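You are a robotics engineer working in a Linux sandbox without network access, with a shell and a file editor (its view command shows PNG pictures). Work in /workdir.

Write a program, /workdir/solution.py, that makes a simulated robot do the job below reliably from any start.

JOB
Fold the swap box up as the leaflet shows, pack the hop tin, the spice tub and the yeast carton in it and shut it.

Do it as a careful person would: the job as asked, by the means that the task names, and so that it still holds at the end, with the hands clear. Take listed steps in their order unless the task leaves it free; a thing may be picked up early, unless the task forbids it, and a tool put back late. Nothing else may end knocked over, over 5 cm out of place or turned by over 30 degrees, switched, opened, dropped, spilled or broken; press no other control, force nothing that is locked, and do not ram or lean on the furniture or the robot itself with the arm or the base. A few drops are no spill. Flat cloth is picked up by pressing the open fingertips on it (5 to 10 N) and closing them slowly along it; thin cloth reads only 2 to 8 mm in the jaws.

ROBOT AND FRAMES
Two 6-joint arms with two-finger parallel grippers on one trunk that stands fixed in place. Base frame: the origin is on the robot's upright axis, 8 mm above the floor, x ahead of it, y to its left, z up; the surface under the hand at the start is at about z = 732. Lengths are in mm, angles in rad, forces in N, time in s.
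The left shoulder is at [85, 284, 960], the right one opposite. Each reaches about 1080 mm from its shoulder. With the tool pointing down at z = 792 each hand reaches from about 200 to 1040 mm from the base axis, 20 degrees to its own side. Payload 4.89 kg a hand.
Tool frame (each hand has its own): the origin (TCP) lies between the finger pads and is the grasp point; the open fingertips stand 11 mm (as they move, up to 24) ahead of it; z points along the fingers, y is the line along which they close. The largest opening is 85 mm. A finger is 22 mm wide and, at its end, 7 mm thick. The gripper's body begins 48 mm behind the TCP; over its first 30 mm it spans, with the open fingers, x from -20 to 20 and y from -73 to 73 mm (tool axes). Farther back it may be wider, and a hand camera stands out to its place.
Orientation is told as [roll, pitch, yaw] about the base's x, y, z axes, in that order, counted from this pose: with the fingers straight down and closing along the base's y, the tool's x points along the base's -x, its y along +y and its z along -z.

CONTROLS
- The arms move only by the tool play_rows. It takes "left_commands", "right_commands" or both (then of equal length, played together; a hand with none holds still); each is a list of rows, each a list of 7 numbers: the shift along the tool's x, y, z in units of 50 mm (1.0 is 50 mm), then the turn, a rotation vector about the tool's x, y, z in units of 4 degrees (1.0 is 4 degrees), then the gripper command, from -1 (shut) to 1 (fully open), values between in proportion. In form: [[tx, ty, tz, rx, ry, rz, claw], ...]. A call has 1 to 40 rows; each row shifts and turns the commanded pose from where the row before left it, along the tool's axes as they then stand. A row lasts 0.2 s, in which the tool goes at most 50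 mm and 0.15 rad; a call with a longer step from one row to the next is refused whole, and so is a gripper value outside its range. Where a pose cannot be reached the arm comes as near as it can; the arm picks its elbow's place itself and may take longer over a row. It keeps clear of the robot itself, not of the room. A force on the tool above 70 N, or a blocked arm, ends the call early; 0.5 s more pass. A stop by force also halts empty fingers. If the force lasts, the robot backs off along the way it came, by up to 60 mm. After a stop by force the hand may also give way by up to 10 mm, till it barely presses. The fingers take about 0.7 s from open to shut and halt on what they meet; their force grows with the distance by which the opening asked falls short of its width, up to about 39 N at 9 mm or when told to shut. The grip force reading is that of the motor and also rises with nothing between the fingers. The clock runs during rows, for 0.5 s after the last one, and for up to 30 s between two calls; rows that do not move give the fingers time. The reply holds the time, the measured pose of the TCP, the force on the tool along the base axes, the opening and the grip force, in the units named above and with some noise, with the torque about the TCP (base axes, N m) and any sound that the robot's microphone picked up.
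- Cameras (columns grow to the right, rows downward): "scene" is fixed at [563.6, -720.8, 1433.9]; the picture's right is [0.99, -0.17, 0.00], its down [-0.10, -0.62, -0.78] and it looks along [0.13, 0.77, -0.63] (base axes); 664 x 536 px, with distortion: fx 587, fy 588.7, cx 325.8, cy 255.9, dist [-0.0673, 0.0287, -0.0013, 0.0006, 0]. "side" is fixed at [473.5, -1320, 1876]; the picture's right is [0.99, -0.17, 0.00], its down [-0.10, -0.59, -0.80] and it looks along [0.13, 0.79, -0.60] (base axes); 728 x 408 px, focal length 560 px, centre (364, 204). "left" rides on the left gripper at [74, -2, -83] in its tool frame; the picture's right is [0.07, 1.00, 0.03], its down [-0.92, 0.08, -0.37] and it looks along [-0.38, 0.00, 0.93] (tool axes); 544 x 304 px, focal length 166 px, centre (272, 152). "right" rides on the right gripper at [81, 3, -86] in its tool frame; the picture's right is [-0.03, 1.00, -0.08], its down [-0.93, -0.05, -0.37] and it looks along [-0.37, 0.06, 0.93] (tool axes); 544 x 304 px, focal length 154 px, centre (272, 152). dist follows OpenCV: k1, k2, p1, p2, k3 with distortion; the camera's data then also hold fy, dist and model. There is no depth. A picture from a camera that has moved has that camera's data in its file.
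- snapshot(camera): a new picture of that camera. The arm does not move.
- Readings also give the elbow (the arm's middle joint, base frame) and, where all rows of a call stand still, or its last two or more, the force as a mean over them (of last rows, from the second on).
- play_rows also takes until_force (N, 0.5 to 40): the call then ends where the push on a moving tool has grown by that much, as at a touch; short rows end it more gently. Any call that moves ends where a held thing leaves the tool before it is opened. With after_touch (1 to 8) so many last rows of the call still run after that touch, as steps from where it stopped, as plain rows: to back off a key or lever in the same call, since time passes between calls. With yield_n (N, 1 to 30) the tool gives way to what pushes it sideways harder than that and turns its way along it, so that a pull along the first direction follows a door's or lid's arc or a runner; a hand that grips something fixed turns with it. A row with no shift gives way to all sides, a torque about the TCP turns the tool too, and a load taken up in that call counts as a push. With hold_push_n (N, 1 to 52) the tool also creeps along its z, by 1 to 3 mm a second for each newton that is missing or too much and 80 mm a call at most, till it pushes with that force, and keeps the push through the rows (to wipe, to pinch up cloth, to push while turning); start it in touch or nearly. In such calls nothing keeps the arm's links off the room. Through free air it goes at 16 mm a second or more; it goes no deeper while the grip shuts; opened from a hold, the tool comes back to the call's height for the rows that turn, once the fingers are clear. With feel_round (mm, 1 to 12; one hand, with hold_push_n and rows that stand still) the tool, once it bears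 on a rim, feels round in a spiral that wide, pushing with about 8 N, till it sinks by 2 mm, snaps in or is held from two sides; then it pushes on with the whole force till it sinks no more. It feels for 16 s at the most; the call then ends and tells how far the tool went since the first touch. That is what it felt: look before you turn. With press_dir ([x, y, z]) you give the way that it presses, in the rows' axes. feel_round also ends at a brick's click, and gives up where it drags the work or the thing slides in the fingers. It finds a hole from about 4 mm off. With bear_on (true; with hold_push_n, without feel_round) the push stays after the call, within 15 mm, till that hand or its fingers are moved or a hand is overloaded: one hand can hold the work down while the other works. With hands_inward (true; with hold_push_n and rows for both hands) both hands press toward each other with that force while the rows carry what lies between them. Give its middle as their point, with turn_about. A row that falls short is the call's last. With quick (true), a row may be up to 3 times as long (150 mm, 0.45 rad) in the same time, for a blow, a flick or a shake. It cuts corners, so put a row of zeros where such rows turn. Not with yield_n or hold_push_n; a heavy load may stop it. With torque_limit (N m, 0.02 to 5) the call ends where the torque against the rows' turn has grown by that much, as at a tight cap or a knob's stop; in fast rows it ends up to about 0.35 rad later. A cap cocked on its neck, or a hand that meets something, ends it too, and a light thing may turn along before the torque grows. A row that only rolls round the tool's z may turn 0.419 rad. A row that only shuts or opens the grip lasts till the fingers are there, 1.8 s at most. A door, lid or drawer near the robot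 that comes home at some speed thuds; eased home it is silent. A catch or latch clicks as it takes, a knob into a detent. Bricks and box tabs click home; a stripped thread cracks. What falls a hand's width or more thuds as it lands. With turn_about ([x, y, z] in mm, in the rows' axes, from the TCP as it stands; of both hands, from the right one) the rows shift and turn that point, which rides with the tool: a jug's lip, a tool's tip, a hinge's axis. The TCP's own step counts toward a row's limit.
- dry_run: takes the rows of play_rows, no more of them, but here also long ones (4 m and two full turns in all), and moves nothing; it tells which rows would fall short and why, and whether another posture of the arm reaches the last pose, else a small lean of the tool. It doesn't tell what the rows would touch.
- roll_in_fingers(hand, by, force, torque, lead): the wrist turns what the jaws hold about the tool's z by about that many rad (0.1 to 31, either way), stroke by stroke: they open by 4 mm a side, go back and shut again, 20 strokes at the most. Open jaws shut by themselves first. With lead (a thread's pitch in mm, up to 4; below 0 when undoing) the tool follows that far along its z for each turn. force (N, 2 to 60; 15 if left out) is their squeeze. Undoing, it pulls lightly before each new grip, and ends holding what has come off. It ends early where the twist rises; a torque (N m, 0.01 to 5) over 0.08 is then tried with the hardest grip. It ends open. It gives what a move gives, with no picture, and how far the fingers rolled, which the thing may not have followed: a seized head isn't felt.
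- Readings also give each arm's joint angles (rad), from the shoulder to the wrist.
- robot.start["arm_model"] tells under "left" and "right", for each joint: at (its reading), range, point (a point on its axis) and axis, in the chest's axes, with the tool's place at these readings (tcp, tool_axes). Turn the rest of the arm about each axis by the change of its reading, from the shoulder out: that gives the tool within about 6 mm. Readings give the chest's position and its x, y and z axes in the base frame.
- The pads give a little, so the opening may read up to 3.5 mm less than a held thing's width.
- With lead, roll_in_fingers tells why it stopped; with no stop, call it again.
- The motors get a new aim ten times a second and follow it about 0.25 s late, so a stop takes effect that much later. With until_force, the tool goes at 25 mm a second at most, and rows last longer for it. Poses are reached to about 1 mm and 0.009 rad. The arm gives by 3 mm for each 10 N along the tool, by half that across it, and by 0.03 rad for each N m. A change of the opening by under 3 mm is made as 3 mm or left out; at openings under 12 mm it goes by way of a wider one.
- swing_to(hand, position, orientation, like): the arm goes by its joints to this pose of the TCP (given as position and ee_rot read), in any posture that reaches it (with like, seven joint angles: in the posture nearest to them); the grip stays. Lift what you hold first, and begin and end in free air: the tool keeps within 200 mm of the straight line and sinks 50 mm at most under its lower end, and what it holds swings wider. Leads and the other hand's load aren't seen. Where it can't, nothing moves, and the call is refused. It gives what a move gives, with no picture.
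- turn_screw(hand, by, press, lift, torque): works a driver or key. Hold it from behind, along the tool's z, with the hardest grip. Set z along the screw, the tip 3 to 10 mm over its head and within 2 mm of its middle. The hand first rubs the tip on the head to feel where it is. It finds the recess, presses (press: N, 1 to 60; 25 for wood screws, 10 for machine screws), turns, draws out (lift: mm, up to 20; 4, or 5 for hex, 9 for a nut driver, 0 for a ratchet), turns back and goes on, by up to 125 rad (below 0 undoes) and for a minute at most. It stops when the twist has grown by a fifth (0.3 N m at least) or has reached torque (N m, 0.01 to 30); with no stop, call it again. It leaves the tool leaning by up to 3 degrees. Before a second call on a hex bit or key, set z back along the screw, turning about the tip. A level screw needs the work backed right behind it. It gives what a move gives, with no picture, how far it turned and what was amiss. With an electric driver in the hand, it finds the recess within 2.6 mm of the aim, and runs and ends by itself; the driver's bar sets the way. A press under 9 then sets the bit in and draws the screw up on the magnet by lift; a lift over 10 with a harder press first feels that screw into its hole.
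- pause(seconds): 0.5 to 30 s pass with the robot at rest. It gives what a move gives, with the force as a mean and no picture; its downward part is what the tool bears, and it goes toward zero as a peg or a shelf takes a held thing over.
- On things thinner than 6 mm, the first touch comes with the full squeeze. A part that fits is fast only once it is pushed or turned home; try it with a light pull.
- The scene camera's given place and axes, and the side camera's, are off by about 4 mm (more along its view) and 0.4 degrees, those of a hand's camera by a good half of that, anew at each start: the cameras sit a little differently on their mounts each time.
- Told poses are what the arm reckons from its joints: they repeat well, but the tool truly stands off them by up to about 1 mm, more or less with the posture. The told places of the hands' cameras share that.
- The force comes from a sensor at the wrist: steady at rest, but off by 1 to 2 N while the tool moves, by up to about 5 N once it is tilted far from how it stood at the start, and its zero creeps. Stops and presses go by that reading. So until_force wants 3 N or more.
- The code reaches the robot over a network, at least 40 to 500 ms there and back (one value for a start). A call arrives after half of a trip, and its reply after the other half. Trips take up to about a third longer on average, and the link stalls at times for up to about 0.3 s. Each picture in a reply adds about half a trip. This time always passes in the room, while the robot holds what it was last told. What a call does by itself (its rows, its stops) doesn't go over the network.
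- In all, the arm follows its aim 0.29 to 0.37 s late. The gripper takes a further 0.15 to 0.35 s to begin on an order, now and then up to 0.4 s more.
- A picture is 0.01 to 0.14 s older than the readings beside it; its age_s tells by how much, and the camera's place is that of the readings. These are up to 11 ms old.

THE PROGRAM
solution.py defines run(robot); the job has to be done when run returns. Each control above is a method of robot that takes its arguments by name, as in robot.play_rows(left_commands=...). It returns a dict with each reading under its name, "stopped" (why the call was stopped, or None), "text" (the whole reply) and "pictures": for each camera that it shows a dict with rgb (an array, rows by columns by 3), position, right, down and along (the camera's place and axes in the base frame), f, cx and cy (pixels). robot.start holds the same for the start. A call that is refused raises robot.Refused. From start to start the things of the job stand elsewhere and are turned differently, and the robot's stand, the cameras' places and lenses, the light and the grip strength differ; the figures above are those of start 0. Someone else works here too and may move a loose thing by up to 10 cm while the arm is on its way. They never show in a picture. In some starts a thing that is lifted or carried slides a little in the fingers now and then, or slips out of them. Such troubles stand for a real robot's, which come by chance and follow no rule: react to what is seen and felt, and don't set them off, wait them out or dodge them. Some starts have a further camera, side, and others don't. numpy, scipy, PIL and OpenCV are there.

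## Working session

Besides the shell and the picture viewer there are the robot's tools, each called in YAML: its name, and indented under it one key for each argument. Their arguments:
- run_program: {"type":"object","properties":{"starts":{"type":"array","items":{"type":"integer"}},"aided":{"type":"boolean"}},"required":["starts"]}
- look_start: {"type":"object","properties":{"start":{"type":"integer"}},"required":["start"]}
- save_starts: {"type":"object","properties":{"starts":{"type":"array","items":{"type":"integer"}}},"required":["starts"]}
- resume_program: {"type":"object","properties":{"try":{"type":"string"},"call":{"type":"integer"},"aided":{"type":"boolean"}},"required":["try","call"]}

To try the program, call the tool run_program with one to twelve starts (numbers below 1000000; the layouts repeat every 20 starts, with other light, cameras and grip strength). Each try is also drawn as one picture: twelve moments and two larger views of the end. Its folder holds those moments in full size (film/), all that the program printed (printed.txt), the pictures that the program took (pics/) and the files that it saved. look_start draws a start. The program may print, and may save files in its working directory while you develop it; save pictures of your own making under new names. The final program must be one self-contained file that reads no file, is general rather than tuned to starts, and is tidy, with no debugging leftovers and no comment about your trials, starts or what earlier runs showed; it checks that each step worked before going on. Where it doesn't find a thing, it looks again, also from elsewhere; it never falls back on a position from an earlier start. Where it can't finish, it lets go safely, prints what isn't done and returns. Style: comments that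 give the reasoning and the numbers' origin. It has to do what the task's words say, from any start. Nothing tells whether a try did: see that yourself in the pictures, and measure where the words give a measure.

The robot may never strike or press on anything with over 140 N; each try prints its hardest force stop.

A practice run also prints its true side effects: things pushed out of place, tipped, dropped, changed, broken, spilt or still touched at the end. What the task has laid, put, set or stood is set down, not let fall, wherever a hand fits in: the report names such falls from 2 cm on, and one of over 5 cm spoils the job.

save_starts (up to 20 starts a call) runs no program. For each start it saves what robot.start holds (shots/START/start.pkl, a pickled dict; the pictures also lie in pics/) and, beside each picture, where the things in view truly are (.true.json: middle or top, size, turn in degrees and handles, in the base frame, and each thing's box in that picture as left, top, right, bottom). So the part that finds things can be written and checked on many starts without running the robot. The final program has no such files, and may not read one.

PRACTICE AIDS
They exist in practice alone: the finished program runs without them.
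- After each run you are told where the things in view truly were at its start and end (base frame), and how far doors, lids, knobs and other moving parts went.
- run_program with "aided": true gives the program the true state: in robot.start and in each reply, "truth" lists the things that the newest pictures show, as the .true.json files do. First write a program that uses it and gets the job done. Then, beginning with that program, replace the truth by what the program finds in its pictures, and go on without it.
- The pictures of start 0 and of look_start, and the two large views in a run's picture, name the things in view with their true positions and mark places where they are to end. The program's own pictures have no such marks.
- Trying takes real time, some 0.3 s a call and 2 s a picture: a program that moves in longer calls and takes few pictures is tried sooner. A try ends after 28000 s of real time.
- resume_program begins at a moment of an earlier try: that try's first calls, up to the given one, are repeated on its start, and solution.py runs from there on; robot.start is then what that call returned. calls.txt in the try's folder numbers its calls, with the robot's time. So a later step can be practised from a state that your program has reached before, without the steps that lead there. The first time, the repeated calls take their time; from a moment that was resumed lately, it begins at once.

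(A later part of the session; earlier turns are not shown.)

```bash
cd /workdir; cat new/a_rig.py new/b_box.py new/c_see.py
```

```text
"""Fold the swap box as its leaflet shows, pack the three items in it and shut it.

The order is the leaflet's: sides, ears, front wall, inner wall, wings and flap, back wall, lid; the items
go in before the lid comes down. One hand holds the card down while the other folds. After each step the
hand cameras measure where the box stands and how far it is folded, and a step that fell short is repeated.
Lengths are in mm, angles in degrees, forces in N.
"""
import re
from collections import namedtuple
from functools import partial
from itertools import product

import cv2
import numpy as np
from scipy import ndimage, optimize
from scipy.spatial.transform import Rotation

HANDS = ("left", "right")
SHOULDER = {"left": np.array([60.0, 420.0]), "right": np.array([60.0, -420.0])}  # the arms' upright first axes
UP = np.array([0.0, 0.0, 1.0])
DOWN = np.diag([-1.0, 1.0, -1.0])  # the tool's axes at roll = pitch = yaw = 0


class Setback(Exception):
    """A step did not work; the text says what was seen or felt."""


def vec(*a):
    return np.array(a, float)


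def cs(degrees):
    return vec(np.cos(np.radians(degrees)), np.sin(np.radians(degrees)))


def angle_of(v):
    return np.degrees(np.arctan2(v[1], v[0]))


def wrap(degrees, period=360):
    return (degrees + period / 2) % period - period / 2


def turn(rotvec):
    return Rotation.from_rotvec(rotvec).as_matrix()


def yawed(degrees):
    return turn(UP * np.radians(degrees))


def turn_between(R, Q):
    return Rotation.from_matrix(R.T @ Q).as_rotvec()


def level(xy, z):
    """Points of a level plane."""
    xy = np.asarray(xy, float)
    return np.concatenate([xy, np.full(xy.shape[:-1] + (1,), z)], -1)


# ---------------------------------------------------------------- the arms

# A waypoint: TCP, tool axes, jaw opening, and the longest step (mm a row) on the way to it.
Way = namedtuple("Way", "p R w step")


def ahead(w):
    """How far the fingertips stand ahead of the TCP: they swing on 57.5 mm links, 24.3 mm when shut."""
    return np.sqrt(57.5 ** 2 - (w / 2 - 5.7) ** 2) - 32.9


def pointing_down(yaw=0.0, tilt=0.0):
    """Tool axes with the jaws closing level and the wrist leant `tilt` away from the camera's side."""
    return yawed(yaw) @ turn(vec(0, np.radians(tilt), 0)) @ DOWN


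def yaw_of(R):
    return wrap(angle_of(R[:, 1]) - 90)


# How an arm stands: its bearing, the distance from shoulder to wrist (817 mm when straight), and the
# middles of spheres that cover the lower end of the forearm.
Posture = namedtuple("Posture", "bearing stretch forearm")
FOREARM = 62.0  # the spheres' radius


def posture(h, tcp, R):
    """For one TCP or many; the lengths are the arm model's. The forearm ends 127 mm to the outer side of the hand."""
    side, wrist = np.sign(SHOULDER[h][1]), tcp - 242 * R[:, 2]
    x, y, _ = (wrist - (*SHOULDER[h], 0)).T
    bearing = angle_of((x, y)) + side * np.degrees(np.arcsin(134 / np.hypot(x, y).clip(134)))
    forward = level(cs(bearing).T, 0)
    outward = side * np.cross(UP, forward)
    link = side * np.cross(R[:, 2], outward)
    wrist = wrist - 100 * link / np.linalg.norm(link, axis=-1, keepdims=True)
    span = wrist - (*SHOULDER[h], 960)
    forearm = [wrist + a * outward - b * (forward - UP / 4) for a, b in ((70, 0), (135, 0), (127, 70), (127, 140))]
    return Posture(bearing, np.hypot((span * forward).sum(-1), span[..., 2]), np.stack(forearm, -2))


class Rig:
    """Both arms. Rows are steps from the commanded pose, so that pose is tracked here as `aim`."""

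    def __init__(self, robot):
        self.robot, self.last = robot, robot.start
        self.aim = {h: Way(*self.pose(h), self.opening(h), 30) for h in HANDS}
        self.zero = {h: np.zeros(3) for h in HANDS}
        self.clicks = 0

    def pose(self, h):
        return vec(*self.last[h + "_position"]), Rotation.from_euler("xyz", self.last[h + "_ee_rot"]).as_matrix() @ DOWN

    def opening(self, h):
        return self.last[h + "_opening"]

    def tip(self, h):
        p, R = self.pose(h)
        return p + R[:, 2] * ahead(self.opening(h))

    def force(self, h):
        return vec(*self.last[h + "_force"]) - self.zero[h]

    def tare(self, h):
        """In free air: take up the arm's last millimetre of error and the force sensor's creep."""
        p, R = self.pose(h)
        within_noise = np.linalg.norm(turn_between(R, self.aim[h].R)) < 0.012
        self.aim[h] = self.aim[h]._replace(p=p, R=self.aim[h].R if within_noise else R)
        self.zero[h] = vec(*self.last[h + "_force"])

    def steps(self, h, ways):
        """The waypoints cut into steps that each fit into one row."""
        a, out = self.aim[h], []
        for b in ways:
            rotvec = turn_between(a.R, b.R)
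            n = int(np.ceil(max(np.linalg.norm(b.p - a.p) / b.step, np.linalg.norm(rotvec) / 0.14, 1)))
            out += [b._replace(p=a.p + (b.p - a.p) * t, R=a.R @ turn(rotvec * t)) for t in np.arange(1, n + 1) / n]
            a = b
        return out

    def rows(self, h, steps):
        return [[float(x) for x in (*(a.R.T @ (b.p - a.p) / 50), *(turn_between(a.R, b.R) / np.radians(4)),
                                    np.clip(b.w / 42.5 - 1, -1, 1))] for a, b in zip([self.aim[h]] + steps, steps)]

    def play(self, paths, snaps=0, **options):
        """Play {hand: waypoints}. Returns why the robot did not get to the end, or None.

        Card that snaps away between the jaws counts as a held thing that left them, and stops both hands.
        The move goes on after up to `snaps` such stops.
        """
        before = dict(self.aim)
        steps = {h: self.steps(h, ways) for h, ways in paths.items()}
        n = max(map(len, steps.values()))
        steps = {h: s + s[-1:] * (n - len(s)) for h, s in steps.items()}
        for i in range(0, n, 40):
            part = {h: s[i:i + 40] for h, s in steps.items()}
            self.last = self.robot.play_rows(**{h + "_commands": self.rows(h, s) for h, s in part.items()}, **options)
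            stopped, text = self.last["stopped"], self.last["text"]
            self.clicks += text.count("click")
            self.aim.update({h: s[-1] for h, s in part.items()})
            # A stop sets the commanded pose of both hands to where they are; so does falling short, for one hand.
            reset = [h for h in HANDS if stopped or h + " hand out of reach" in text]
            self.aim.update({h: Way(*self.pose(h), self.aim[h].w, 30) for h in reset})
            snap = re.search(r"row (\d+).*left the tool", stopped or "")
            if snap and snaps:
                rest = {h: s[min(i + int(snap[1]), n) - 1:] for h, s in steps.items()}
                return self.play({h: rest.get(h, [before[h]._replace(step=8)]) for h in HANDS}, snaps - 1)
            if reset:
                return stopped or "out of reach"
        return None

    def wait(self, seconds):
        self.last = self.robot.pause(seconds=seconds)


# ---------------------------------------------------------------- the box

# The die cut in mm, in the box's frame with the blank flat. A panel hangs on its parent by a crease
# through `hinge`; `out` points from the crease into the panel. Folding angles are in degrees.
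Panel = namedtuple("Panel", "parent hinge out outline")
HALF_CARD = 1.5


def band(half, y0, y1, far_half=None):
    return [(-half, y0), (half, y0), (far_half or half, y1), (-(far_half or half), y1)]


def die_cut():
    cut = {"floor": Panel(None, (0, 0), (0, 1), band(86.5, -81.5, 81.5)),
           "front wall": Panel("floor", (0, -81.5), (0, -1), band(85, -81.5, -134.5)),
           "wall top": Panel("front wall", (0, -134.5), (0, -1), band(82, -134.5, -141.4)),
           "inner wall": Panel("wall top", (0, -141.4), (0, -1), band(81, -141.4, -191, 79)),
           "back wall": Panel("floor", (0, 81.5), (0, 1), band(85, 81.5, 134.5)),
           "lid": Panel("back wall", (0, 134.5), (0, 1), band(82, 134.5, 287.7)),
           "flap": Panel("lid", (0, 287.7), (0, 1), band(77, 287.7, 333, 65))}
    for side, s in (("near", 1), ("far", -1)):
        def add(name, parent, hinge, out, outline, sy=1):
            flip = vec(s, sy)
            cut[f"{side} {name}"] = Panel(parent, hinge * flip, out * flip, outline * flip)

        add("tab", "inner wall", (0, -191), (0, -1), [(30, -191), (62, -191), (62, -194), (30, -194)])
        add("side", "floor", (86.5, 0), (1, 0), [(86.5, -78), (139.5, -78), (139.5, 78), (86.5, 78)])
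        for end, sy in (("front", -1), ("back", 1)):
            add(f"{end} ear", f"{side} side", (86.5, 78), (0, 1),
                [(88, 78), (138, 78), (138, 119), (127, 138.5), (88, 138.5)], sy)
        add("wing", "lid", (82, 220), (1, 0),
            [(82, 141), (102, 154), (117, 171), (126, 190), (126, 263), (82, 280)])
    return cut


PANELS = die_cut()


def rim_of(outline):
    """Points 4 mm apart round a panel's edge on both faces of the card, and the edge's direction at each."""
    points, along = [], []
    corners = np.array(outline, float)
    for a, b in zip(corners, np.roll(corners, -1, 0)):
        length = np.linalg.norm(b - a)
        for t in np.linspace(0, 1, int(length / 4) + 2):
            points += [(*(a + (b - a) * t), z) for z in (-HALF_CARD, HALF_CARD)]
            along += [(*(b - a) / length, 0)] * 2
    return np.array(points), np.array(along)


RIMS = {name: rim_of(panel.outline) for name, panel in PANELS.items()}
RIM_OWNER = np.concatenate([[name] * len(points) for name, (points, _) in RIMS.items()])


class Box:
    """Where the box stands and how far it is folded.

    Its frame: origin in the middle of the floor's card, y toward the lid, x toward the robot, z up.
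    The box is symmetric, so the frame may be a mirrored one: one set of moves serves either way round.
    """

    def __init__(self, centre, yaw, angles=()):
        self.centre, self.yaw, self.angles = vec(*centre), yaw, dict(angles)
        self.axes = yawed(yaw)
        self.mirrored = self.axes[0, 0] > 0
        if self.mirrored:
            self.axes[:, 0] *= -1
        self.hands = HANDS[::-1] if self.mirrored else HANDS  # the one at the front end, the one at the lid's

    def to_base(self, points):
        return self.centre + np.asarray(points, float) @ self.axes.T

    def from_base(self, points):
        return (points - self.centre) @ self.axes

    def folded(self, angles):
        return Box(self.centre, self.yaw, {**self.angles, **angles})

    def rims(self):
        """The edge points of all panels and the edges' directions, in the base frame."""
        place, points, along = {None: (self.axes, self.centre)}, [], []
        for name, panel in PANELS.items():
            R, t = place[panel.parent]
            if self.angles.get(name):
                hinge = vec(*panel.hinge, 0)
                bend = turn(vec(panel.out[1], -panel.out[0], 0) * np.radians(self.angles[name]))
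                R, t = R @ bend, t + R @ (hinge - bend @ hinge)
            place[name] = R, t
            points.append(RIMS[name][0] @ R.T + t)
            along.append(RIMS[name][1] @ R.T)
        return np.concatenate(points), np.concatenate(along)

    def tool(self, lean=0.0, roll=0.0):
        """Tool axes: camera `roll` degrees from the box's x toward its y, wrist leant `lean` toward y."""
        tilt = turn(vec(-np.radians(lean), 0, 0))
        x, z = self.axes @ tilt @ vec(*cs(roll), 0), self.axes @ tilt @ -UP
        return np.array([x, np.cross(z, x), z]).T

    def at(self, tip, lean=0.0, w=0.0, step=30.0, roll=0.0):
        """The waypoint that puts the middle of the fingertips at `tip`."""
        R = self.tool(lean, roll)
        return Way(self.to_base(tip) - R[:, 2] * ahead(w), R, w, step)


# ---------------------------------------------------------------- seeing

CELL = 5.0  # mm, of the top view
GRID = np.stack(np.meshgrid(np.arange(100, 1300, CELL), np.arange(-950, 950, CELL), indexing="ij"), -1)


class Camera:
    """What is learnt about a hand's camera: its error on the mount (mm, rad), and its colours of table and card."""

    def __init__(self):
        self.error, self.table, self.card = np.zeros(6), None, None


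class View:
    """One picture."""

    def __init__(self, camera, picture):
        self.camera, self.place = camera, vec(*picture["position"])
        self.axes = np.array([picture["right"], picture["down"], picture["along"]], float).T
        self.f, self.middle = picture["f"], vec(picture["cx"], picture["cy"]) - 0.5
        self.rgb = cv2.GaussianBlur(np.asarray(picture["rgb"], np.float32), (0, 0), 0.6) + 2
        # Ratios of the colours stay the same in light and shade.
        self.hue = np.log(self.rgb[..., :2] / self.rgb[..., 2:])

    def project(self, points):
        """Pixels (column, row); NaN for points behind the camera."""
        q = (points - self.place) @ (self.axes @ turn(self.camera.error[3:])) - self.camera.error[:3]
        return q[..., :2] / np.where(q[..., 2:] > 15, q[..., 2:], np.nan) * self.f + self.middle

    @staticmethod
    def read(image, pixels, outside=np.nan):
        where = np.nan_to_num(pixels, nan=-9).astype(np.float32)
        values = cv2.remap(image.astype(np.float32), where.reshape(len(where), -1, 2), None, cv2.INTER_LINEAR,
                           borderValue=[outside] * 4)
        return values.reshape(where.shape[:-1] + image.shape[2:])

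    def cardness(self):
        """0 where the picture has the table's hue, 1 where it has the card's."""
        span = self.camera.card - self.camera.table
        return (self.hue - self.camera.table) @ span / (span @ span)

    def greenness(self):
        """The hue at right angles to that, on the same scale."""
        span = self.camera.card - self.camera.table
        return (self.hue - self.camera.table) @ (-span[1], span[0]) / (span @ span)

    def bare(self):
        """The pixels that show bare table: its hue, smooth, of about its brightness, and no small islands."""
        like = np.float32((abs(self.cardness()) < 0.18) & (abs(self.greenness()) < 0.1))
        light = self.rgb.sum(-1)
        usual = cv2.blur(light * like, (61, 61)) / (cv2.blur(like, (61, 61)) + 1e-6)
        smooth = ndimage.morphological_gradient(light, (3, 3)) < 0.2 * usual
        like = cv2.medianBlur(np.uint8((like > 0) & smooth & (light < 1.25 * usual) & (light > 0.45 * usual)), 3)
        labels, _ = ndimage.label(ndimage.binary_opening(like, iterations=2))
        return (labels > 0) & (np.bincount(labels.ravel())[labels] > 2000)

    def shows(self, item):
        """The pixels with the colour that only this item has: green, deep blue or yellow."""
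        card, green = (cv2.medianBlur(np.float32(m), 3) for m in (self.cardness(), self.greenness()))
        if item == "hop tin":
            return (green > 0.06) & (card > 0.2) & (ndimage.maximum_filter(card, 7) < 1.1)
        return card < -0.2 if item == "spice tub" else (green > 0.04) & (card > 1.15)

    def stands_out(self, point):
        """Whether the colours within 15 mm of a point differ from those 45 mm round it, as an item's do."""
        inner, outer = (np.log(self.read(self.rgb, self.project(point + level(cs(np.arange(0, 360, 15)).T * r, 0)), 1))
                        for r in (np.tile((5, 10, 15), 8)[:, None], 45))
        return np.median(np.linalg.norm(inner - np.median(outer, 0), axis=1)) > 0.3

    def silhouette(self, box, zoom=1):
        mask = np.zeros(np.multiply(self.rgb.shape[:2], zoom), np.uint8)
        pixels = (self.project(box.rims()[0]) + 0.5) * zoom - 0.5
        for name in PANELS:
            own = pixels[(RIM_OWNER == name) & np.isfinite(pixels[:, 0])]
            if len(own):
                cv2.fillConvexPoly(mask, cv2.convexHull(np.int32(own * 8)), 1, shift=3)
        return mask

    def edges(self, box, reach):
        """Where card meets table within `reach` pixels of the box's outline: rim indices, pixels, normals."""
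        points, along = box.rims()
        pixels = self.project(points)
        normal = (self.project(points + along) - pixels)[:, ::-1] * (1, -1)
        normal /= np.linalg.norm(normal, axis=1, keepdims=True)
        mask = self.silhouette(box, 4)
        inner, outer = (self.read(mask, (pixels + normal * s + 0.5) * 4 - 0.5, 0) > 0.5 for s in (-0.5, 0.5))
        index = np.flatnonzero(inner != outer)
        if not len(index):
            return index, pixels[index], normal[index]
        pixels, normal = pixels[index], (normal * np.where(inner, 1, -1)[:, None])[index]
        offsets = np.arange(-reach - 3, reach + 3.1, 0.5)
        line = pixels[:, None] + normal[:, None] * offsets[:, None]
        # Red beyond the table's own share: zero all over the table, and linear in a blurred edge.
        red = self.read(self.rgb[..., 0] - np.exp(self.camera.table[0]) * self.rgb[..., 2], line)
        card = self.read(self.cardness(), line)
        drop = np.nan_to_num(red[:, 4:-8] - red[:, 8:-4])
        fits = (card[:, :-12] > 0.7) & (card[:, 12:] < 0.25)
        k, rows = np.argmax(drop * fits, 1).clip(1, drop.shape[1] - 2), np.arange(len(index))
        a, b, c = drop[rows, k - 1], drop[rows, k], drop[rows, k + 1]
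        good = fits[rows, k] & (b > a) & (b >= c)
        offset = offsets[k[good] + 6] + 0.25 * (a - c)[good] / (a - 2 * b + c)[good]
        return index[good], pixels[good] + normal[good] * offset[:, None], normal[good]


def find_blank(views, z):
    """The flat blank by its shape, warm on a cool table. Returns it and the correlation."""
    layers = np.array([v.read(v.hue[..., 0] - np.percentile(v.hue[..., 0], 8), v.project(level(GRID, z))) for v in views])
    warmth = (np.nansum(layers, 0) + 0.05) / (np.isfinite(layers).sum(0) + 0.1)
    middle, half, best = vec(0, 70, 0), 62, (-1, None)
    for yaw in range(-180, 180, 3):
        shape = np.zeros((2 * half + 1,) * 2, np.float32)
        offset = yawed(yaw) @ middle
        cells = Box(-offset, yaw).rims()[0][:, 1::-1] / CELL + half
        for name in PANELS:
            cv2.fillConvexPoly(shape, cv2.convexHull(np.int32(cells[RIM_OWNER == name] * 8)), 1, shift=3)
        around = cv2.dilate(shape, np.ones((9, 9))) - shape
        score = cv2.filter2D(warmth.astype(np.float32), -1, shape / shape.sum() - around / around.sum())
        if score.max() > best[0]:
            best = score.max(), Box(level(GRID[np.unravel_index(score.argmax(), score.shape)], z) - offset, yaw)
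    return best[::-1]


def learn_colours(views, box):
    """Each camera's hue of the card (inside the blank) and of the table (the cooler half of what lies round it)."""
    for camera in {v.camera for v in views}:
        card, around = [], []
        for v in (v for v in views if v.camera is camera):
            mask = v.silhouette(box)
            card.append(v.hue[ndimage.binary_erosion(mask, iterations=4)])
            around.append(v.hue[ndimage.binary_dilation(mask, iterations=14) & ~ndimage.binary_dilation(mask, iterations=5)])
        around = np.concatenate(around)
        camera.card = np.median(np.concatenate(card), 0)
        camera.table = np.median(around[around[:, 0] < np.percentile(around[:, 0], 65)], 0)


def fit_box(views, box, reaches=(6, 3, 2), loose=(), calibrate=False):
    """Fit the box's place to its outline in the views. Returns it and the number of edge points that agree.

    `loose` maps the panels whose angles are fitted as well to how uncertain these are. `calibrate` also
    fits the table's height and the cameras' errors on their mounts (about 2.3 mm and 0.004 rad).
    """
    loose, cameras = dict(loose), list({v.camera: 0 for v in views}) if calibrate else []
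    spread = np.array([30, 30, 30 if calibrate else 1e-3, 10, *loose.values()] + ([2.3] * 3 + [0.004] * 3) * len(cameras))

    def state(x):
        d = x * spread
        for camera, error in zip(cameras, d[4 + len(loose):].reshape(-1, 6)):
            camera.error = error
        bent = {name: box.angles.get(name, 0) + change for name, change in zip(loose, d[4:])}
        return Box(box.centre + d[:3], box.yaw + d[3], {**box.angles, **bent})

    def misses(x):
        points = state(x).rims()[0]
        return np.nan_to_num(np.concatenate([((v.project(points[index]) - seen) * normal).sum(1)
                                             for v, (index, seen, normal) in zip(views, found)]))

    x = np.zeros(len(spread))
    for reach in reaches:
        guess = state(x)
        found = [v.edges(guess, reach) for v in views]
        for _ in range(4):
            weight = 1 / np.hypot(1, misses(x) / (reach / 4))
            x = optimize.least_squares(lambda y: np.r_[misses(y) * weight, y], x, max_nfev=3, method="lm").x
    return state(x), int((abs(misses(x)) < 1).sum())


def likeliest(views, boxes):
    """The first of these boxes whose outline holds about the most card and the least table."""
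    weights = [np.float32(abs(card - 1) < 0.3) - (abs(card) < 0.18) for card in (v.cardness() for v in views)]
    scores = np.array([sum((v.silhouette(box) * w).sum() for v, w in zip(views, weights)) for box in boxes])
    return boxes[np.argmax(scores > scores.max() - 30)]
```

```bash
cd /workdir; cat new/e_work.py new/f_fold.py
```

```text
# ---------------------------------------------------------------- what all steps share

STIFFNESS = vec(3.2, 3.2, 2.5)  # N/mm of arm and fingers together, across the tool and along it
ALOFT = BOTTLE + 40  # fingertips this high above the table pass over everything


class Work:
    """The arms, what is known of the box and the table, and small moves in the box's frame."""

    def __init__(self, robot):
        self.rig = Rig(robot)
        self.cameras = {h: Camera() for h in HANDS}
        self.box = self.table = None
        self.survey_views = []

    def views(self, hands=HANDS):
        return [View(self.cameras[h], self.rig.robot.snapshot(camera=h)["pictures"][h]) for h in hands]

    def both(self, paths):
        stopped = self.rig.play(paths, snaps=4)
        if stopped:
            raise Setback(stopped)

    def go(self, h, *ways):
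        self.both({h: ways})

    def tip(self, h):
        return self.box.from_base(self.rig.tip(h))

    def force(self, h):
        return self.rig.force(h) @ self.box.axes

    def shifted(self, h, by, step=30.0):
        aim = self.rig.aim[h]
        return aim._replace(p=aim.p + self.box.axes @ vec(*by), step=step)

    def press(self, h, want):
        """Shift the aim of a hand that is in touch till it feels this force."""
        for _ in range(4):
            error = self.force(h) - vec(*want)
            if np.linalg.norm(error) < 3.5:
                break
            self.go(h, self.shifted(h, error / STIFFNESS, 6))

    def hold(self, h, y, lean, force):
        """Pin the card to the table with the shut fingertips, leaning away from the other hand."""
        self.go(h, self.box.at((0, y, 90), lean), self.box.at((0, y, 12), lean))
        self.rig.tare(h)
        self.go(h, self.box.at((0, y, -6), lean, step=4))
        self.press(h, force)

    def lifted(self, h, height):
        """The way up to a height in the base frame. The press comes off first, so that the card isn't dragged."""
        slack = self.rig.aim[h]._replace(p=self.rig.pose(h)[0], step=6)
        rise = max(height - self.rig.tip(h)[2], 0)
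        return [slack, slack._replace(p=slack.p + UP * min(rise, 6)), slack._replace(p=slack.p + UP * rise, step=35)]

    def let_go(self, *hands, height=100.0):
        self.both({h: self.lifted(h, self.box.centre[2] + height) for h in hands})

    def look_down(self, roll=90.0):
        """Both hands over the ends of the box. Rolled outward, the pictures' long side spans its width."""
        front, rear = self.box.hands
        _, end, top = self.box.from_base(self.box.rims()[0]).max(0)
        height = max(130, top + 50)
        self.both({h: self.lifted(h, self.box.centre[2] + height - 30) + [self.box.at((0, y, height), roll=r, step=40)] * 2
                   for h, y, r in ((front, -110, -roll), (rear, min(end + 25, 250), roll))})
        for h in HANDS:
            self.rig.tare(h)
        return self.views()

    def inspect(self, expected):
        """Let go and measure the box anew. The panels just folded are looked for at all angles, the expected first."""
        views, box = self.look_down(), self.box.folded(expected)
        for name in expected:
            angles = sorted(range(-48 if "ear" in name else 0, 112, 4), key=lambda a: abs(a - expected[name]))
            box = likeliest(views, [box.folded({name: a}) for a in angles])
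        box, agreeing = fit_box(views, box, (12, 6, 3, 2), {name: 3 for name in box.angles})
        if agreeing < 120:
            raise Setback("the box is not where and as it should be")
        self.box = box

    def expect(self, name, least, most=115):
        if not least <= self.box.angles[name] <= most:
            raise Setback(f"the {name} stands at {self.box.angles[name]:.0f} degrees")

    def over(self, xy, height, R, w, step=40.0):
        """The waypoint with the fingertips at a height above the table."""
        return Way(vec(*xy, self.table.z + height) - R[:, 2] * ahead(w), R, w, step)

    def travel(self, h, xy, height, R, w, step=40.0):
        """Up, across and down, no higher than the box and the tall things near the way call for."""
        start, aim = self.rig.tip(h), self.rig.aim[h]
        line = np.linspace(start[:2], xy, 30)
        rims = self.box.rims()[0]
        near = np.linalg.norm(rims[:, None, :2] - line, axis=-1).min(1) < 80
        clear = max(height, rims[near, 2].max(initial=0) - self.table.z + 35)
        if self.table.arm_room(h, level(line, self.table.z + clear), R).min() < 40:
            clear = max(clear, 110)  # the forearm's underside is 180 mm above the fingertips
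        if lookup(self.table.tall, line).min() < 110:  # the camera stands out by 100 mm
            clear = max(clear, ALOFT)
        # The yaw changes by way of its mean, since the wrist can't roll through the half turn.
        halfway = yawed((yaw_of(aim.R) - yaw_of(R)) / 2) @ R
        middle = self.over(line.mean(0), (max(clear, start[2] - self.table.z) + clear) / 2, halfway, w, step)
        stopped = self.rig.play({h: [self.lifted(h, self.table.z + clear)[-1], middle, self.over(xy, clear, R, w, step)]})
        if stopped not in (None, "out of reach"):  # far out, the arm reaches only on the way down
            raise Setback(stopped)
        self.go(h, *[self.over(xy, height, R, w, 30)] * 2)

    def park(self, h):
        self.travel(h, SHOULDER[h] + (410, 0), ALOFT + 20, DOWN, self.rig.aim[h].w)

    def survey(self):
        """Find the blank, the items and the free table from above, from more places while something is missing."""
        camera_level = pointing_down(tilt=21)  # the cameras squint toward the fingers by that much
        self.rig.play({h: [aim._replace(p=vec(*aim.p[:2], 1150), w=0, step=45)] for h, aim in self.rig.aim.items()})
        views, missing = [], ["swap box"]
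        for x, y in ((720, 230), (540, 520), (470, 200), (680, 480)):
            self.rig.play({h: [Way(vec(x, y * side, 1150), camera_level, 0, 45)] * 2 for h, side in zip(HANDS, (1, -1))})
            views += self.views()
            if len(views) < 4:
                continue
            box, contrast = find_blank(views, 735)  # the table is at about 732; the fit finds its height
            if contrast < 0.25:
                continue
            learn_colours(views, box)
            self.box, agreeing = fit_box(views, box, calibrate=True)
            if agreeing > 600:
                self.table, self.survey_views = Table(views, self.box), views
                missing = [name for name in ITEMS if name not in self.table.items]
                if not missing:
                    return
        raise Setback("can't find the " + " or the ".join(missing))


# ---------------------------------------------------------------- folding

FINGER = 11.0  # half the width of a fingertip
WALL, LID, FLAP, WING = 53.0, 153.2, 45.0, 44.0  # lengths from the crease, as in the die cut
FRONT = 109.5  # front wall, wall top and inner wall together
SIGN = {"near": 1, "far": -1, "back": 1, "front": -1}


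class Folding(Work):
    """The folds. A crease springs back to about 0.64 (bend - 14 degrees), so walls are bent far past upright."""

    def corner(self, name, d, z, lean=0.0, step=10.0, along=0.0):
        """Shut fingers with their narrow face toward a crease, its lower edge d outside the crease and z above it."""
        out = vec(*PANELS[name].out, 0)
        c, s = cs(lean)
        tip = vec(*PANELS[name].hinge, 0) + vec(0, along, 0) + out * (d + FINGER * c) + UP * (z - FINGER * s)
        return self.box.at(tip, lean * out[1], step=step, roll=90 * out[1])

    def press_on_edge(self, h, name, length, preload, along=0.0):
        """Set the fingertips on the table and aim them some way past a flat panel's edge: 3 N a millimetre."""
        at = partial(self.corner, name, along=along)
        self.go(h, at(length + 7, 90, step=35), at(length + 7, 4, step=25))
        self.rig.tare(h)
        return [at(length + 2, -1.5, step=4), at(length - 1, -3, step=4), at(length - preload, -3, step=4)]

    def lift_edge(self, h, name, length, along=0.0):
        """Raise a flat panel by friction on its edge; of 40 degrees it keeps enough for a fingertip to get under it."""
        at, r = partial(self.corner, name, along=along), length - 8
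        self.go(h, *self.press_on_edge(h, name, length, 8, along),
                *[at(r * c, (r + 2.5) * s - 1.7, step=6) for c, s in map(cs, range(0, 41, 5))])
        held = self.force(h)[:2] @ PANELS[name].out > 3
        self.go(h, at(length + 6, length * cs(40)[1] - 11), at(length + 6, 2, step=15))
        if not held:
            raise Setback(f"the finger slipped off the {name}")

    def pushing(self, name, length, angle, lean=0.0, along=0.0, step=10.0):
        """The finger against a panel at this angle: the edge rides on its face till upright, then its corner bears."""
        c, s = cs(angle)
        r = length - 13
        d, z = (length * c, max(length * s - 13, 0.5)) if angle < 90 else (r * c, r * s - HALF_CARD * c)
        return self.corner(name, d + HALF_CARD * s, z, lean, step, along)

    def stand_up(self, h, name, length, bend, lift_at, push_at):
        """Lift a side or a wing and crease it so that it stays upright."""
        if self.box.angles.get(name, 0) < 8:
            self.lift_edge(h, name, length, lift_at)
        else:
            self.go(h, self.corner(name, length + 6, 90, step=35, along=push_at))
        at = partial(self.pushing, name, length, along=push_at)
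        self.go(h, self.corner(name, length + 6, 2, step=20, along=push_at), *map(at, np.linspace(0, bend, 22)))
        self.rig.wait(6)  # the crease goes on setting for about that long
        self.go(h, *[at(a, step=15) for a in np.linspace(bend, 60, 8)])

    def side(self, which):
        front, rear = self.box.hands
        name, s = which + " side", SIGN[which]
        # The holding hand is in line with the push and braced against it, or the blank would turn.
        self.hold(rear, 15, 38, (-9 * s, 0, 50))
        self.go(front, self.box.at((150 * s, -70, 90)))
        self.stand_up(front, name, WALL, 158, 17, -20)
        self.inspect({name: 88, which + " front ear": -24, which + " back ear": -24})  # bending it splays the ears
        self.expect(name, 82)

    def ear(self, h, sx, sy):
        """Sweep an ear in with the upright finger, low down so that the side isn't pushed over."""
        def at(angle, clear=0.0, z=18.0, step=12.0):
            c, s = cs(angle)
            along, normal = vec(-sx * s, sy * c, 0), vec(sx * c, sy * s, 0)
            off = HALF_CARD + clear + FINGER * abs(c) + 9 * abs(s)
            return self.box.at(vec(86.5 * sx, 78 * sy, z) + along * 42 + normal * off, step=step)

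        self.go(h, at(0, 38, 90, 35), at(0, 38, step=30), *map(at, np.linspace(0, 150, 16)))
        self.rig.wait(4)
        self.go(h, *[at(a, step=20) for a in np.linspace(150, 55, 6)], at(55, z=90, step=30))

    def ears(self, end):
        front, rear = self.box.hands
        holder, folder = (rear, front) if end == "front" else (front, rear)
        self.hold(holder, -15 * SIGN[end], -38 * SIGN[end], (0, 0, 30))
        for which in ("far", "near"):
            self.ear(folder, SIGN[which], SIGN[end])
        # Ears that spring back draw the sides outward; those get a nudge upright.
        for which in ("near", "far"):
            at = partial(self.corner, which + " side", along=50 * SIGN[end])
            over = self.box.at((60 * SIGN[which], 110 * SIGN[end], 90), step=40)
            self.go(folder, over, at(25, 90, step=40), at(25, 40, step=30), at(-1, 40), at(25, 40), at(25, 90, step=30), over)
        self.inspect({f"near {end} ear": 84, f"far {end} ear": 84, "near side": 88, "far side": 88})
        for which in ("near", "far"):
            self.expect(f"{which} {end} ear", 60)
            self.expect(which + " side", 82)

    def front_wall(self):
        """Three creases lie in a row here, and the first of them to give way takes nearly all the bend."""
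        front, rear = self.box.hands
        at = partial(self.corner, "front wall")
        self.hold(rear, 25, 38, (0, 6, 45))
        if sum(self.box.angles.get(name, 0) for name in ("front wall", "wall top", "inner wall")) < 14:
            # Lifted by friction on this circle, the edge stays pressed on with about 10 N while the card curls up.
            self.go(front, *self.press_on_edge(front, "front wall", FRONT, 5),
                    *[at(d, z, step=3) for d, z in ((104, 5), (103, 12), (101.5, 20), (99, 28), (93, 39), (84, 50))])
            self.go(front, at(116, 45, step=15))
        # Leaning back, the finger is a ramp that pushes upward rather than inward: that loads the innermost crease.
        self.go(front, at(118, 60, step=35), at(118, 2, step=20),
                *[at(*pose, 5) for pose in ((107, -1.5, 0), (104, 5, 5), (102, 12, 15), (99, 20, 25), (94, 28, 30))],
                *[at(*(98 - a / 9) * cs(a), min(30, 54 - 0.6 * a)) for a in range(24, 91, 6)])
        # Pushed close to it, the crease at the wall's top goes before the inner wall's. Its spring will draw the tabs down.
        self.go(front, at(8, WALL + 17), *[at(*(0, WALL) + 17 * cs(a), step=4) for a in range(90, 166, 15)])
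        self.rig.wait(4)
        self.go(front, at(-10, WALL + 17), at(30, 62, step=15), at(100, 62, step=20))
        self.box = self.box.folded({"front wall": 48, "wall top": 32})
        self.inspect({"inner wall": 16, "wall top": 32, "front wall": 48})
        self.expect("front wall", 32)

    def inner_wall(self):
        front, rear = self.box.hands

        def at(y, z, lean, w, step=7.0):
            """The edge of the inner finger's pad at (y, z)."""
            return self.box.at((0, *vec(y, z) - w / 2 * cs(lean)), -lean, w, step)

        self.hold(rear, 55, 38, (0, 0, 40))
        self.go(front, at(-145, 125, 30, 52, 30), at(-140, 82, 45, 58, 20))
        self.rig.tare(front)
        # The inner finger wipes the inner wall over, 45 mm from the wall's top, while the outer one backs the wall.
        self.go(front, at(-80, 82, 45, 58, 10), at(-49, 82, 40, 54),
                at(-39, 70, 26, 52), at(-36, 53, 12, 52), at(-39, 37, 4, 48))
        # Leaning inward, the jaws bear low on the inner wall, where its tabs rub over the floor.
        self.go(front, at(-46, 24, -4, 42, 5), at(-53, 17, -9, 37, 3), at(-59, 14, -12, 32, 2))
        self.go(front, *[self.box.at((0, -79, 18), 12, step=5)] * 2)
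        # With a light grip they then slide down the doubled wall and drag the tabs into their slots.
        self.go(front, *[self.box.at((0, -80, 17), 13, 12, 5)] * 2)
        self.go(front, self.box.at((0, -80, -1), 13, 12, 1.5))
        self.go(front, *[self.box.at((0, -79, 6), 6, 30)] * 4)
        self.go(front, self.box.at((0, -78, 90), w=30))
        self.box = self.box.folded({"wall top": 75, "inner wall": 104})
        self.inspect({"front wall": 92})
        self.expect("front wall", 75)  # a wall that the tabs don't hold springs back to about 50
        self.go(front, self.box.at((0, -75, 90)), self.box.at((0, -75, 62)))
        self.rig.tare(front)
        self.go(front, self.box.at((0, -75, 46), step=3))
        self.press(front, (*self.force(front)[:2], 30))  # the tabs click home at 10 to 20 N
        self.let_go(front)
        if not self.rig.clicks:
            raise Setback("the tabs did not click into their slots")
        self.box = self.box.folded({"front wall": 90, "wall top": 93, "inner wall": 86})

    def hold_lid(self, force):
        front, rear = self.box.hands
        self.both({front: [self.box.at((0, 170, 110), -38, step=40)], rear: [self.shifted(rear, (0, 95, 0))]})
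        self.hold(front, 222, -38, force)

    def wing(self, which):
        rear, name, s = self.box.hands[1], which + " wing", SIGN[which]
        self.hold_lid((-9 * s, 0, 50))
        self.go(rear, self.box.at((140 * s, 305, 90)))
        self.stand_up(rear, name, WING, 164, 0, 25)
        self.inspect({name: 92})
        self.expect(name, 87)  # a wing that leans outward would land on the side

    def flap(self):
        """Only up to the right angle: its spring against the front wall is what keeps the lid shut."""
        rear = self.box.hands[1]
        self.hold_lid((0, -9, 50))
        if self.box.angles.get("flap", 0) < 8:
            self.lift_edge(rear, "flap", FLAP)
        self.go(rear, self.corner("flap", FLAP + 6, 2, step=25),
                *[self.pushing("flap", FLAP, a, np.clip(a - 70, 0, 10)) for a in np.linspace(0, 90, 14)],
                self.corner("flap", FLAP + 5, 30, 10))
        self.inspect({"flap": 40})
        self.expect("flap", 30)

    def back_wall(self):
        """Raise lid and back wall as one by a finger under the flap; the crease at the floor takes the most."""
        front, rear = self.box.hands

        def at(angle, step=10.0):
            end = (WALL + LID) * cs(angle) + (FLAP - 14) * cs(angle + 50) + HALF_CARD * cs(angle - 40)
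            return self.corner("back wall", *end, 32 - angle / 6, step)

        start = self.box.angles.get("back wall", 0)
        self.hold(front, 0, -12, (0, 0, 35))
        self.go(rear, self.corner("flap", FLAP + 5, self.tip(rear)[2], 32, 30), self.corner("flap", FLAP + 5, 15, 32, 25),
                *map(at, np.linspace(start - 2, 94, 14)))
        self.rig.wait(3)
        self.go(rear, *[at(a, 25) for a in range(85, 30, -10)], self.corner("back wall", 235, 130, 25, 25))
        self.box = self.box.folded({"back wall": 40, "lid": 5})
        self.inspect({"back wall": 36})
        self.expect("back wall", 22)

    def lid(self):
        front, rear = self.box.hands
        hinge, span = vec(81.5, WALL), 70.0

        def raising(angle):
            return self.corner("back wall", *(WALL + LID - 14) * cs(angle) + HALF_CARD * cs(angle - 90), 30 - angle / 7, 14)

        def on_lid(angle, r):
            return hinge + r * cs(90 + angle) + HALF_CARD * cs(angle)

        def astride(angle):
            """One fingertip behind the back wall, 9 mm under its top, and the other on the lid at this angle."""
            behind = hinge + (HALF_CARD, -9)
            lean = 90 - angle + np.degrees(np.arcsin((HALF_CARD - (behind - hinge) @ cs(angle)) / span))
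            return self.box.at((0, *behind + span / 2 * cs(180 - lean)), lean, span, 4)

        def at_front(y, z, lean=0.0, step=5.0):
            return self.corner("front wall", -81.5 - y, z, lean, step)

        # The front hand pins the box by its wall, leaning out of the flap's way.
        self.go(front, at_front(-64, 110, 50, 30), at_front(-64, 78, 50, 20))
        self.rig.tare(front)
        self.go(front, at_front(-64, 64, 50, 4))
        self.press(front, (0, 0, 25))
        start = self.box.angles["back wall"] - 6
        outside = raising(start)._replace(step=30)
        outside = outside._replace(p=outside.p + self.box.axes @ vec(0, 45, 0))
        self.go(rear, outside._replace(p=vec(*outside.p[:2], self.rig.aim[rear].p[2])), outside,
                *map(raising, np.linspace(start, 90, 8)),
                *[self.corner("back wall", *on_lid(a, r) - (hinge[0], 0), lean)
                  for a, r, lean in ((12, 135, 18), (22, 115, 25), (32, 90, 35), (45, 79, 45))])
        self.go(rear, self.box.at((0, *on_lid(45, 68)), 45), *[self.box.at((0, *on_lid(45, 68)), 45, span)] * 4,
                self.box.at((0, *on_lid(45, 27)), 45, span, 8), *map(astride, (45, 50, 55, 60)))
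        # It then pushes the flap in by its edge, against the finger behind the box, till it hangs inside the wall.
        edge = [hinge + LID * cs(90 + 64) + FLAP * cs(90 + 64 + a) for a in range(40, 101, 10)]
        self.go(front, *self.lifted(front, self.rig.tip(front)[2] + 5), at_front(-118, 78, 50, 15), at_front(-112, 91, 0, 15))
        self.rig.tare(front)
        self.go(rear, astride(64))
        self.go(front, *[at_front(y - 0.5, z - 18) for y, z in edge])
        if self.force(front)[1] > -2:
            raise Setback("the flap was not felt")
        self.go(rear, *map(astride, range(66, 87, 2)))
        self.go(front, at_front(-95, 62))
        self.go(rear, *map(astride, range(88, 95, 2)))
        self.go(rear, self.shifted(rear, (0, 5, 3), 3))
        self.box = self.box.folded({"back wall": 88, "lid": 92, "flap": 88})
        self.inspect({"lid": 92, "flap": 88})
        self.expect("lid", 85)
        self.expect("flap", 75)
```

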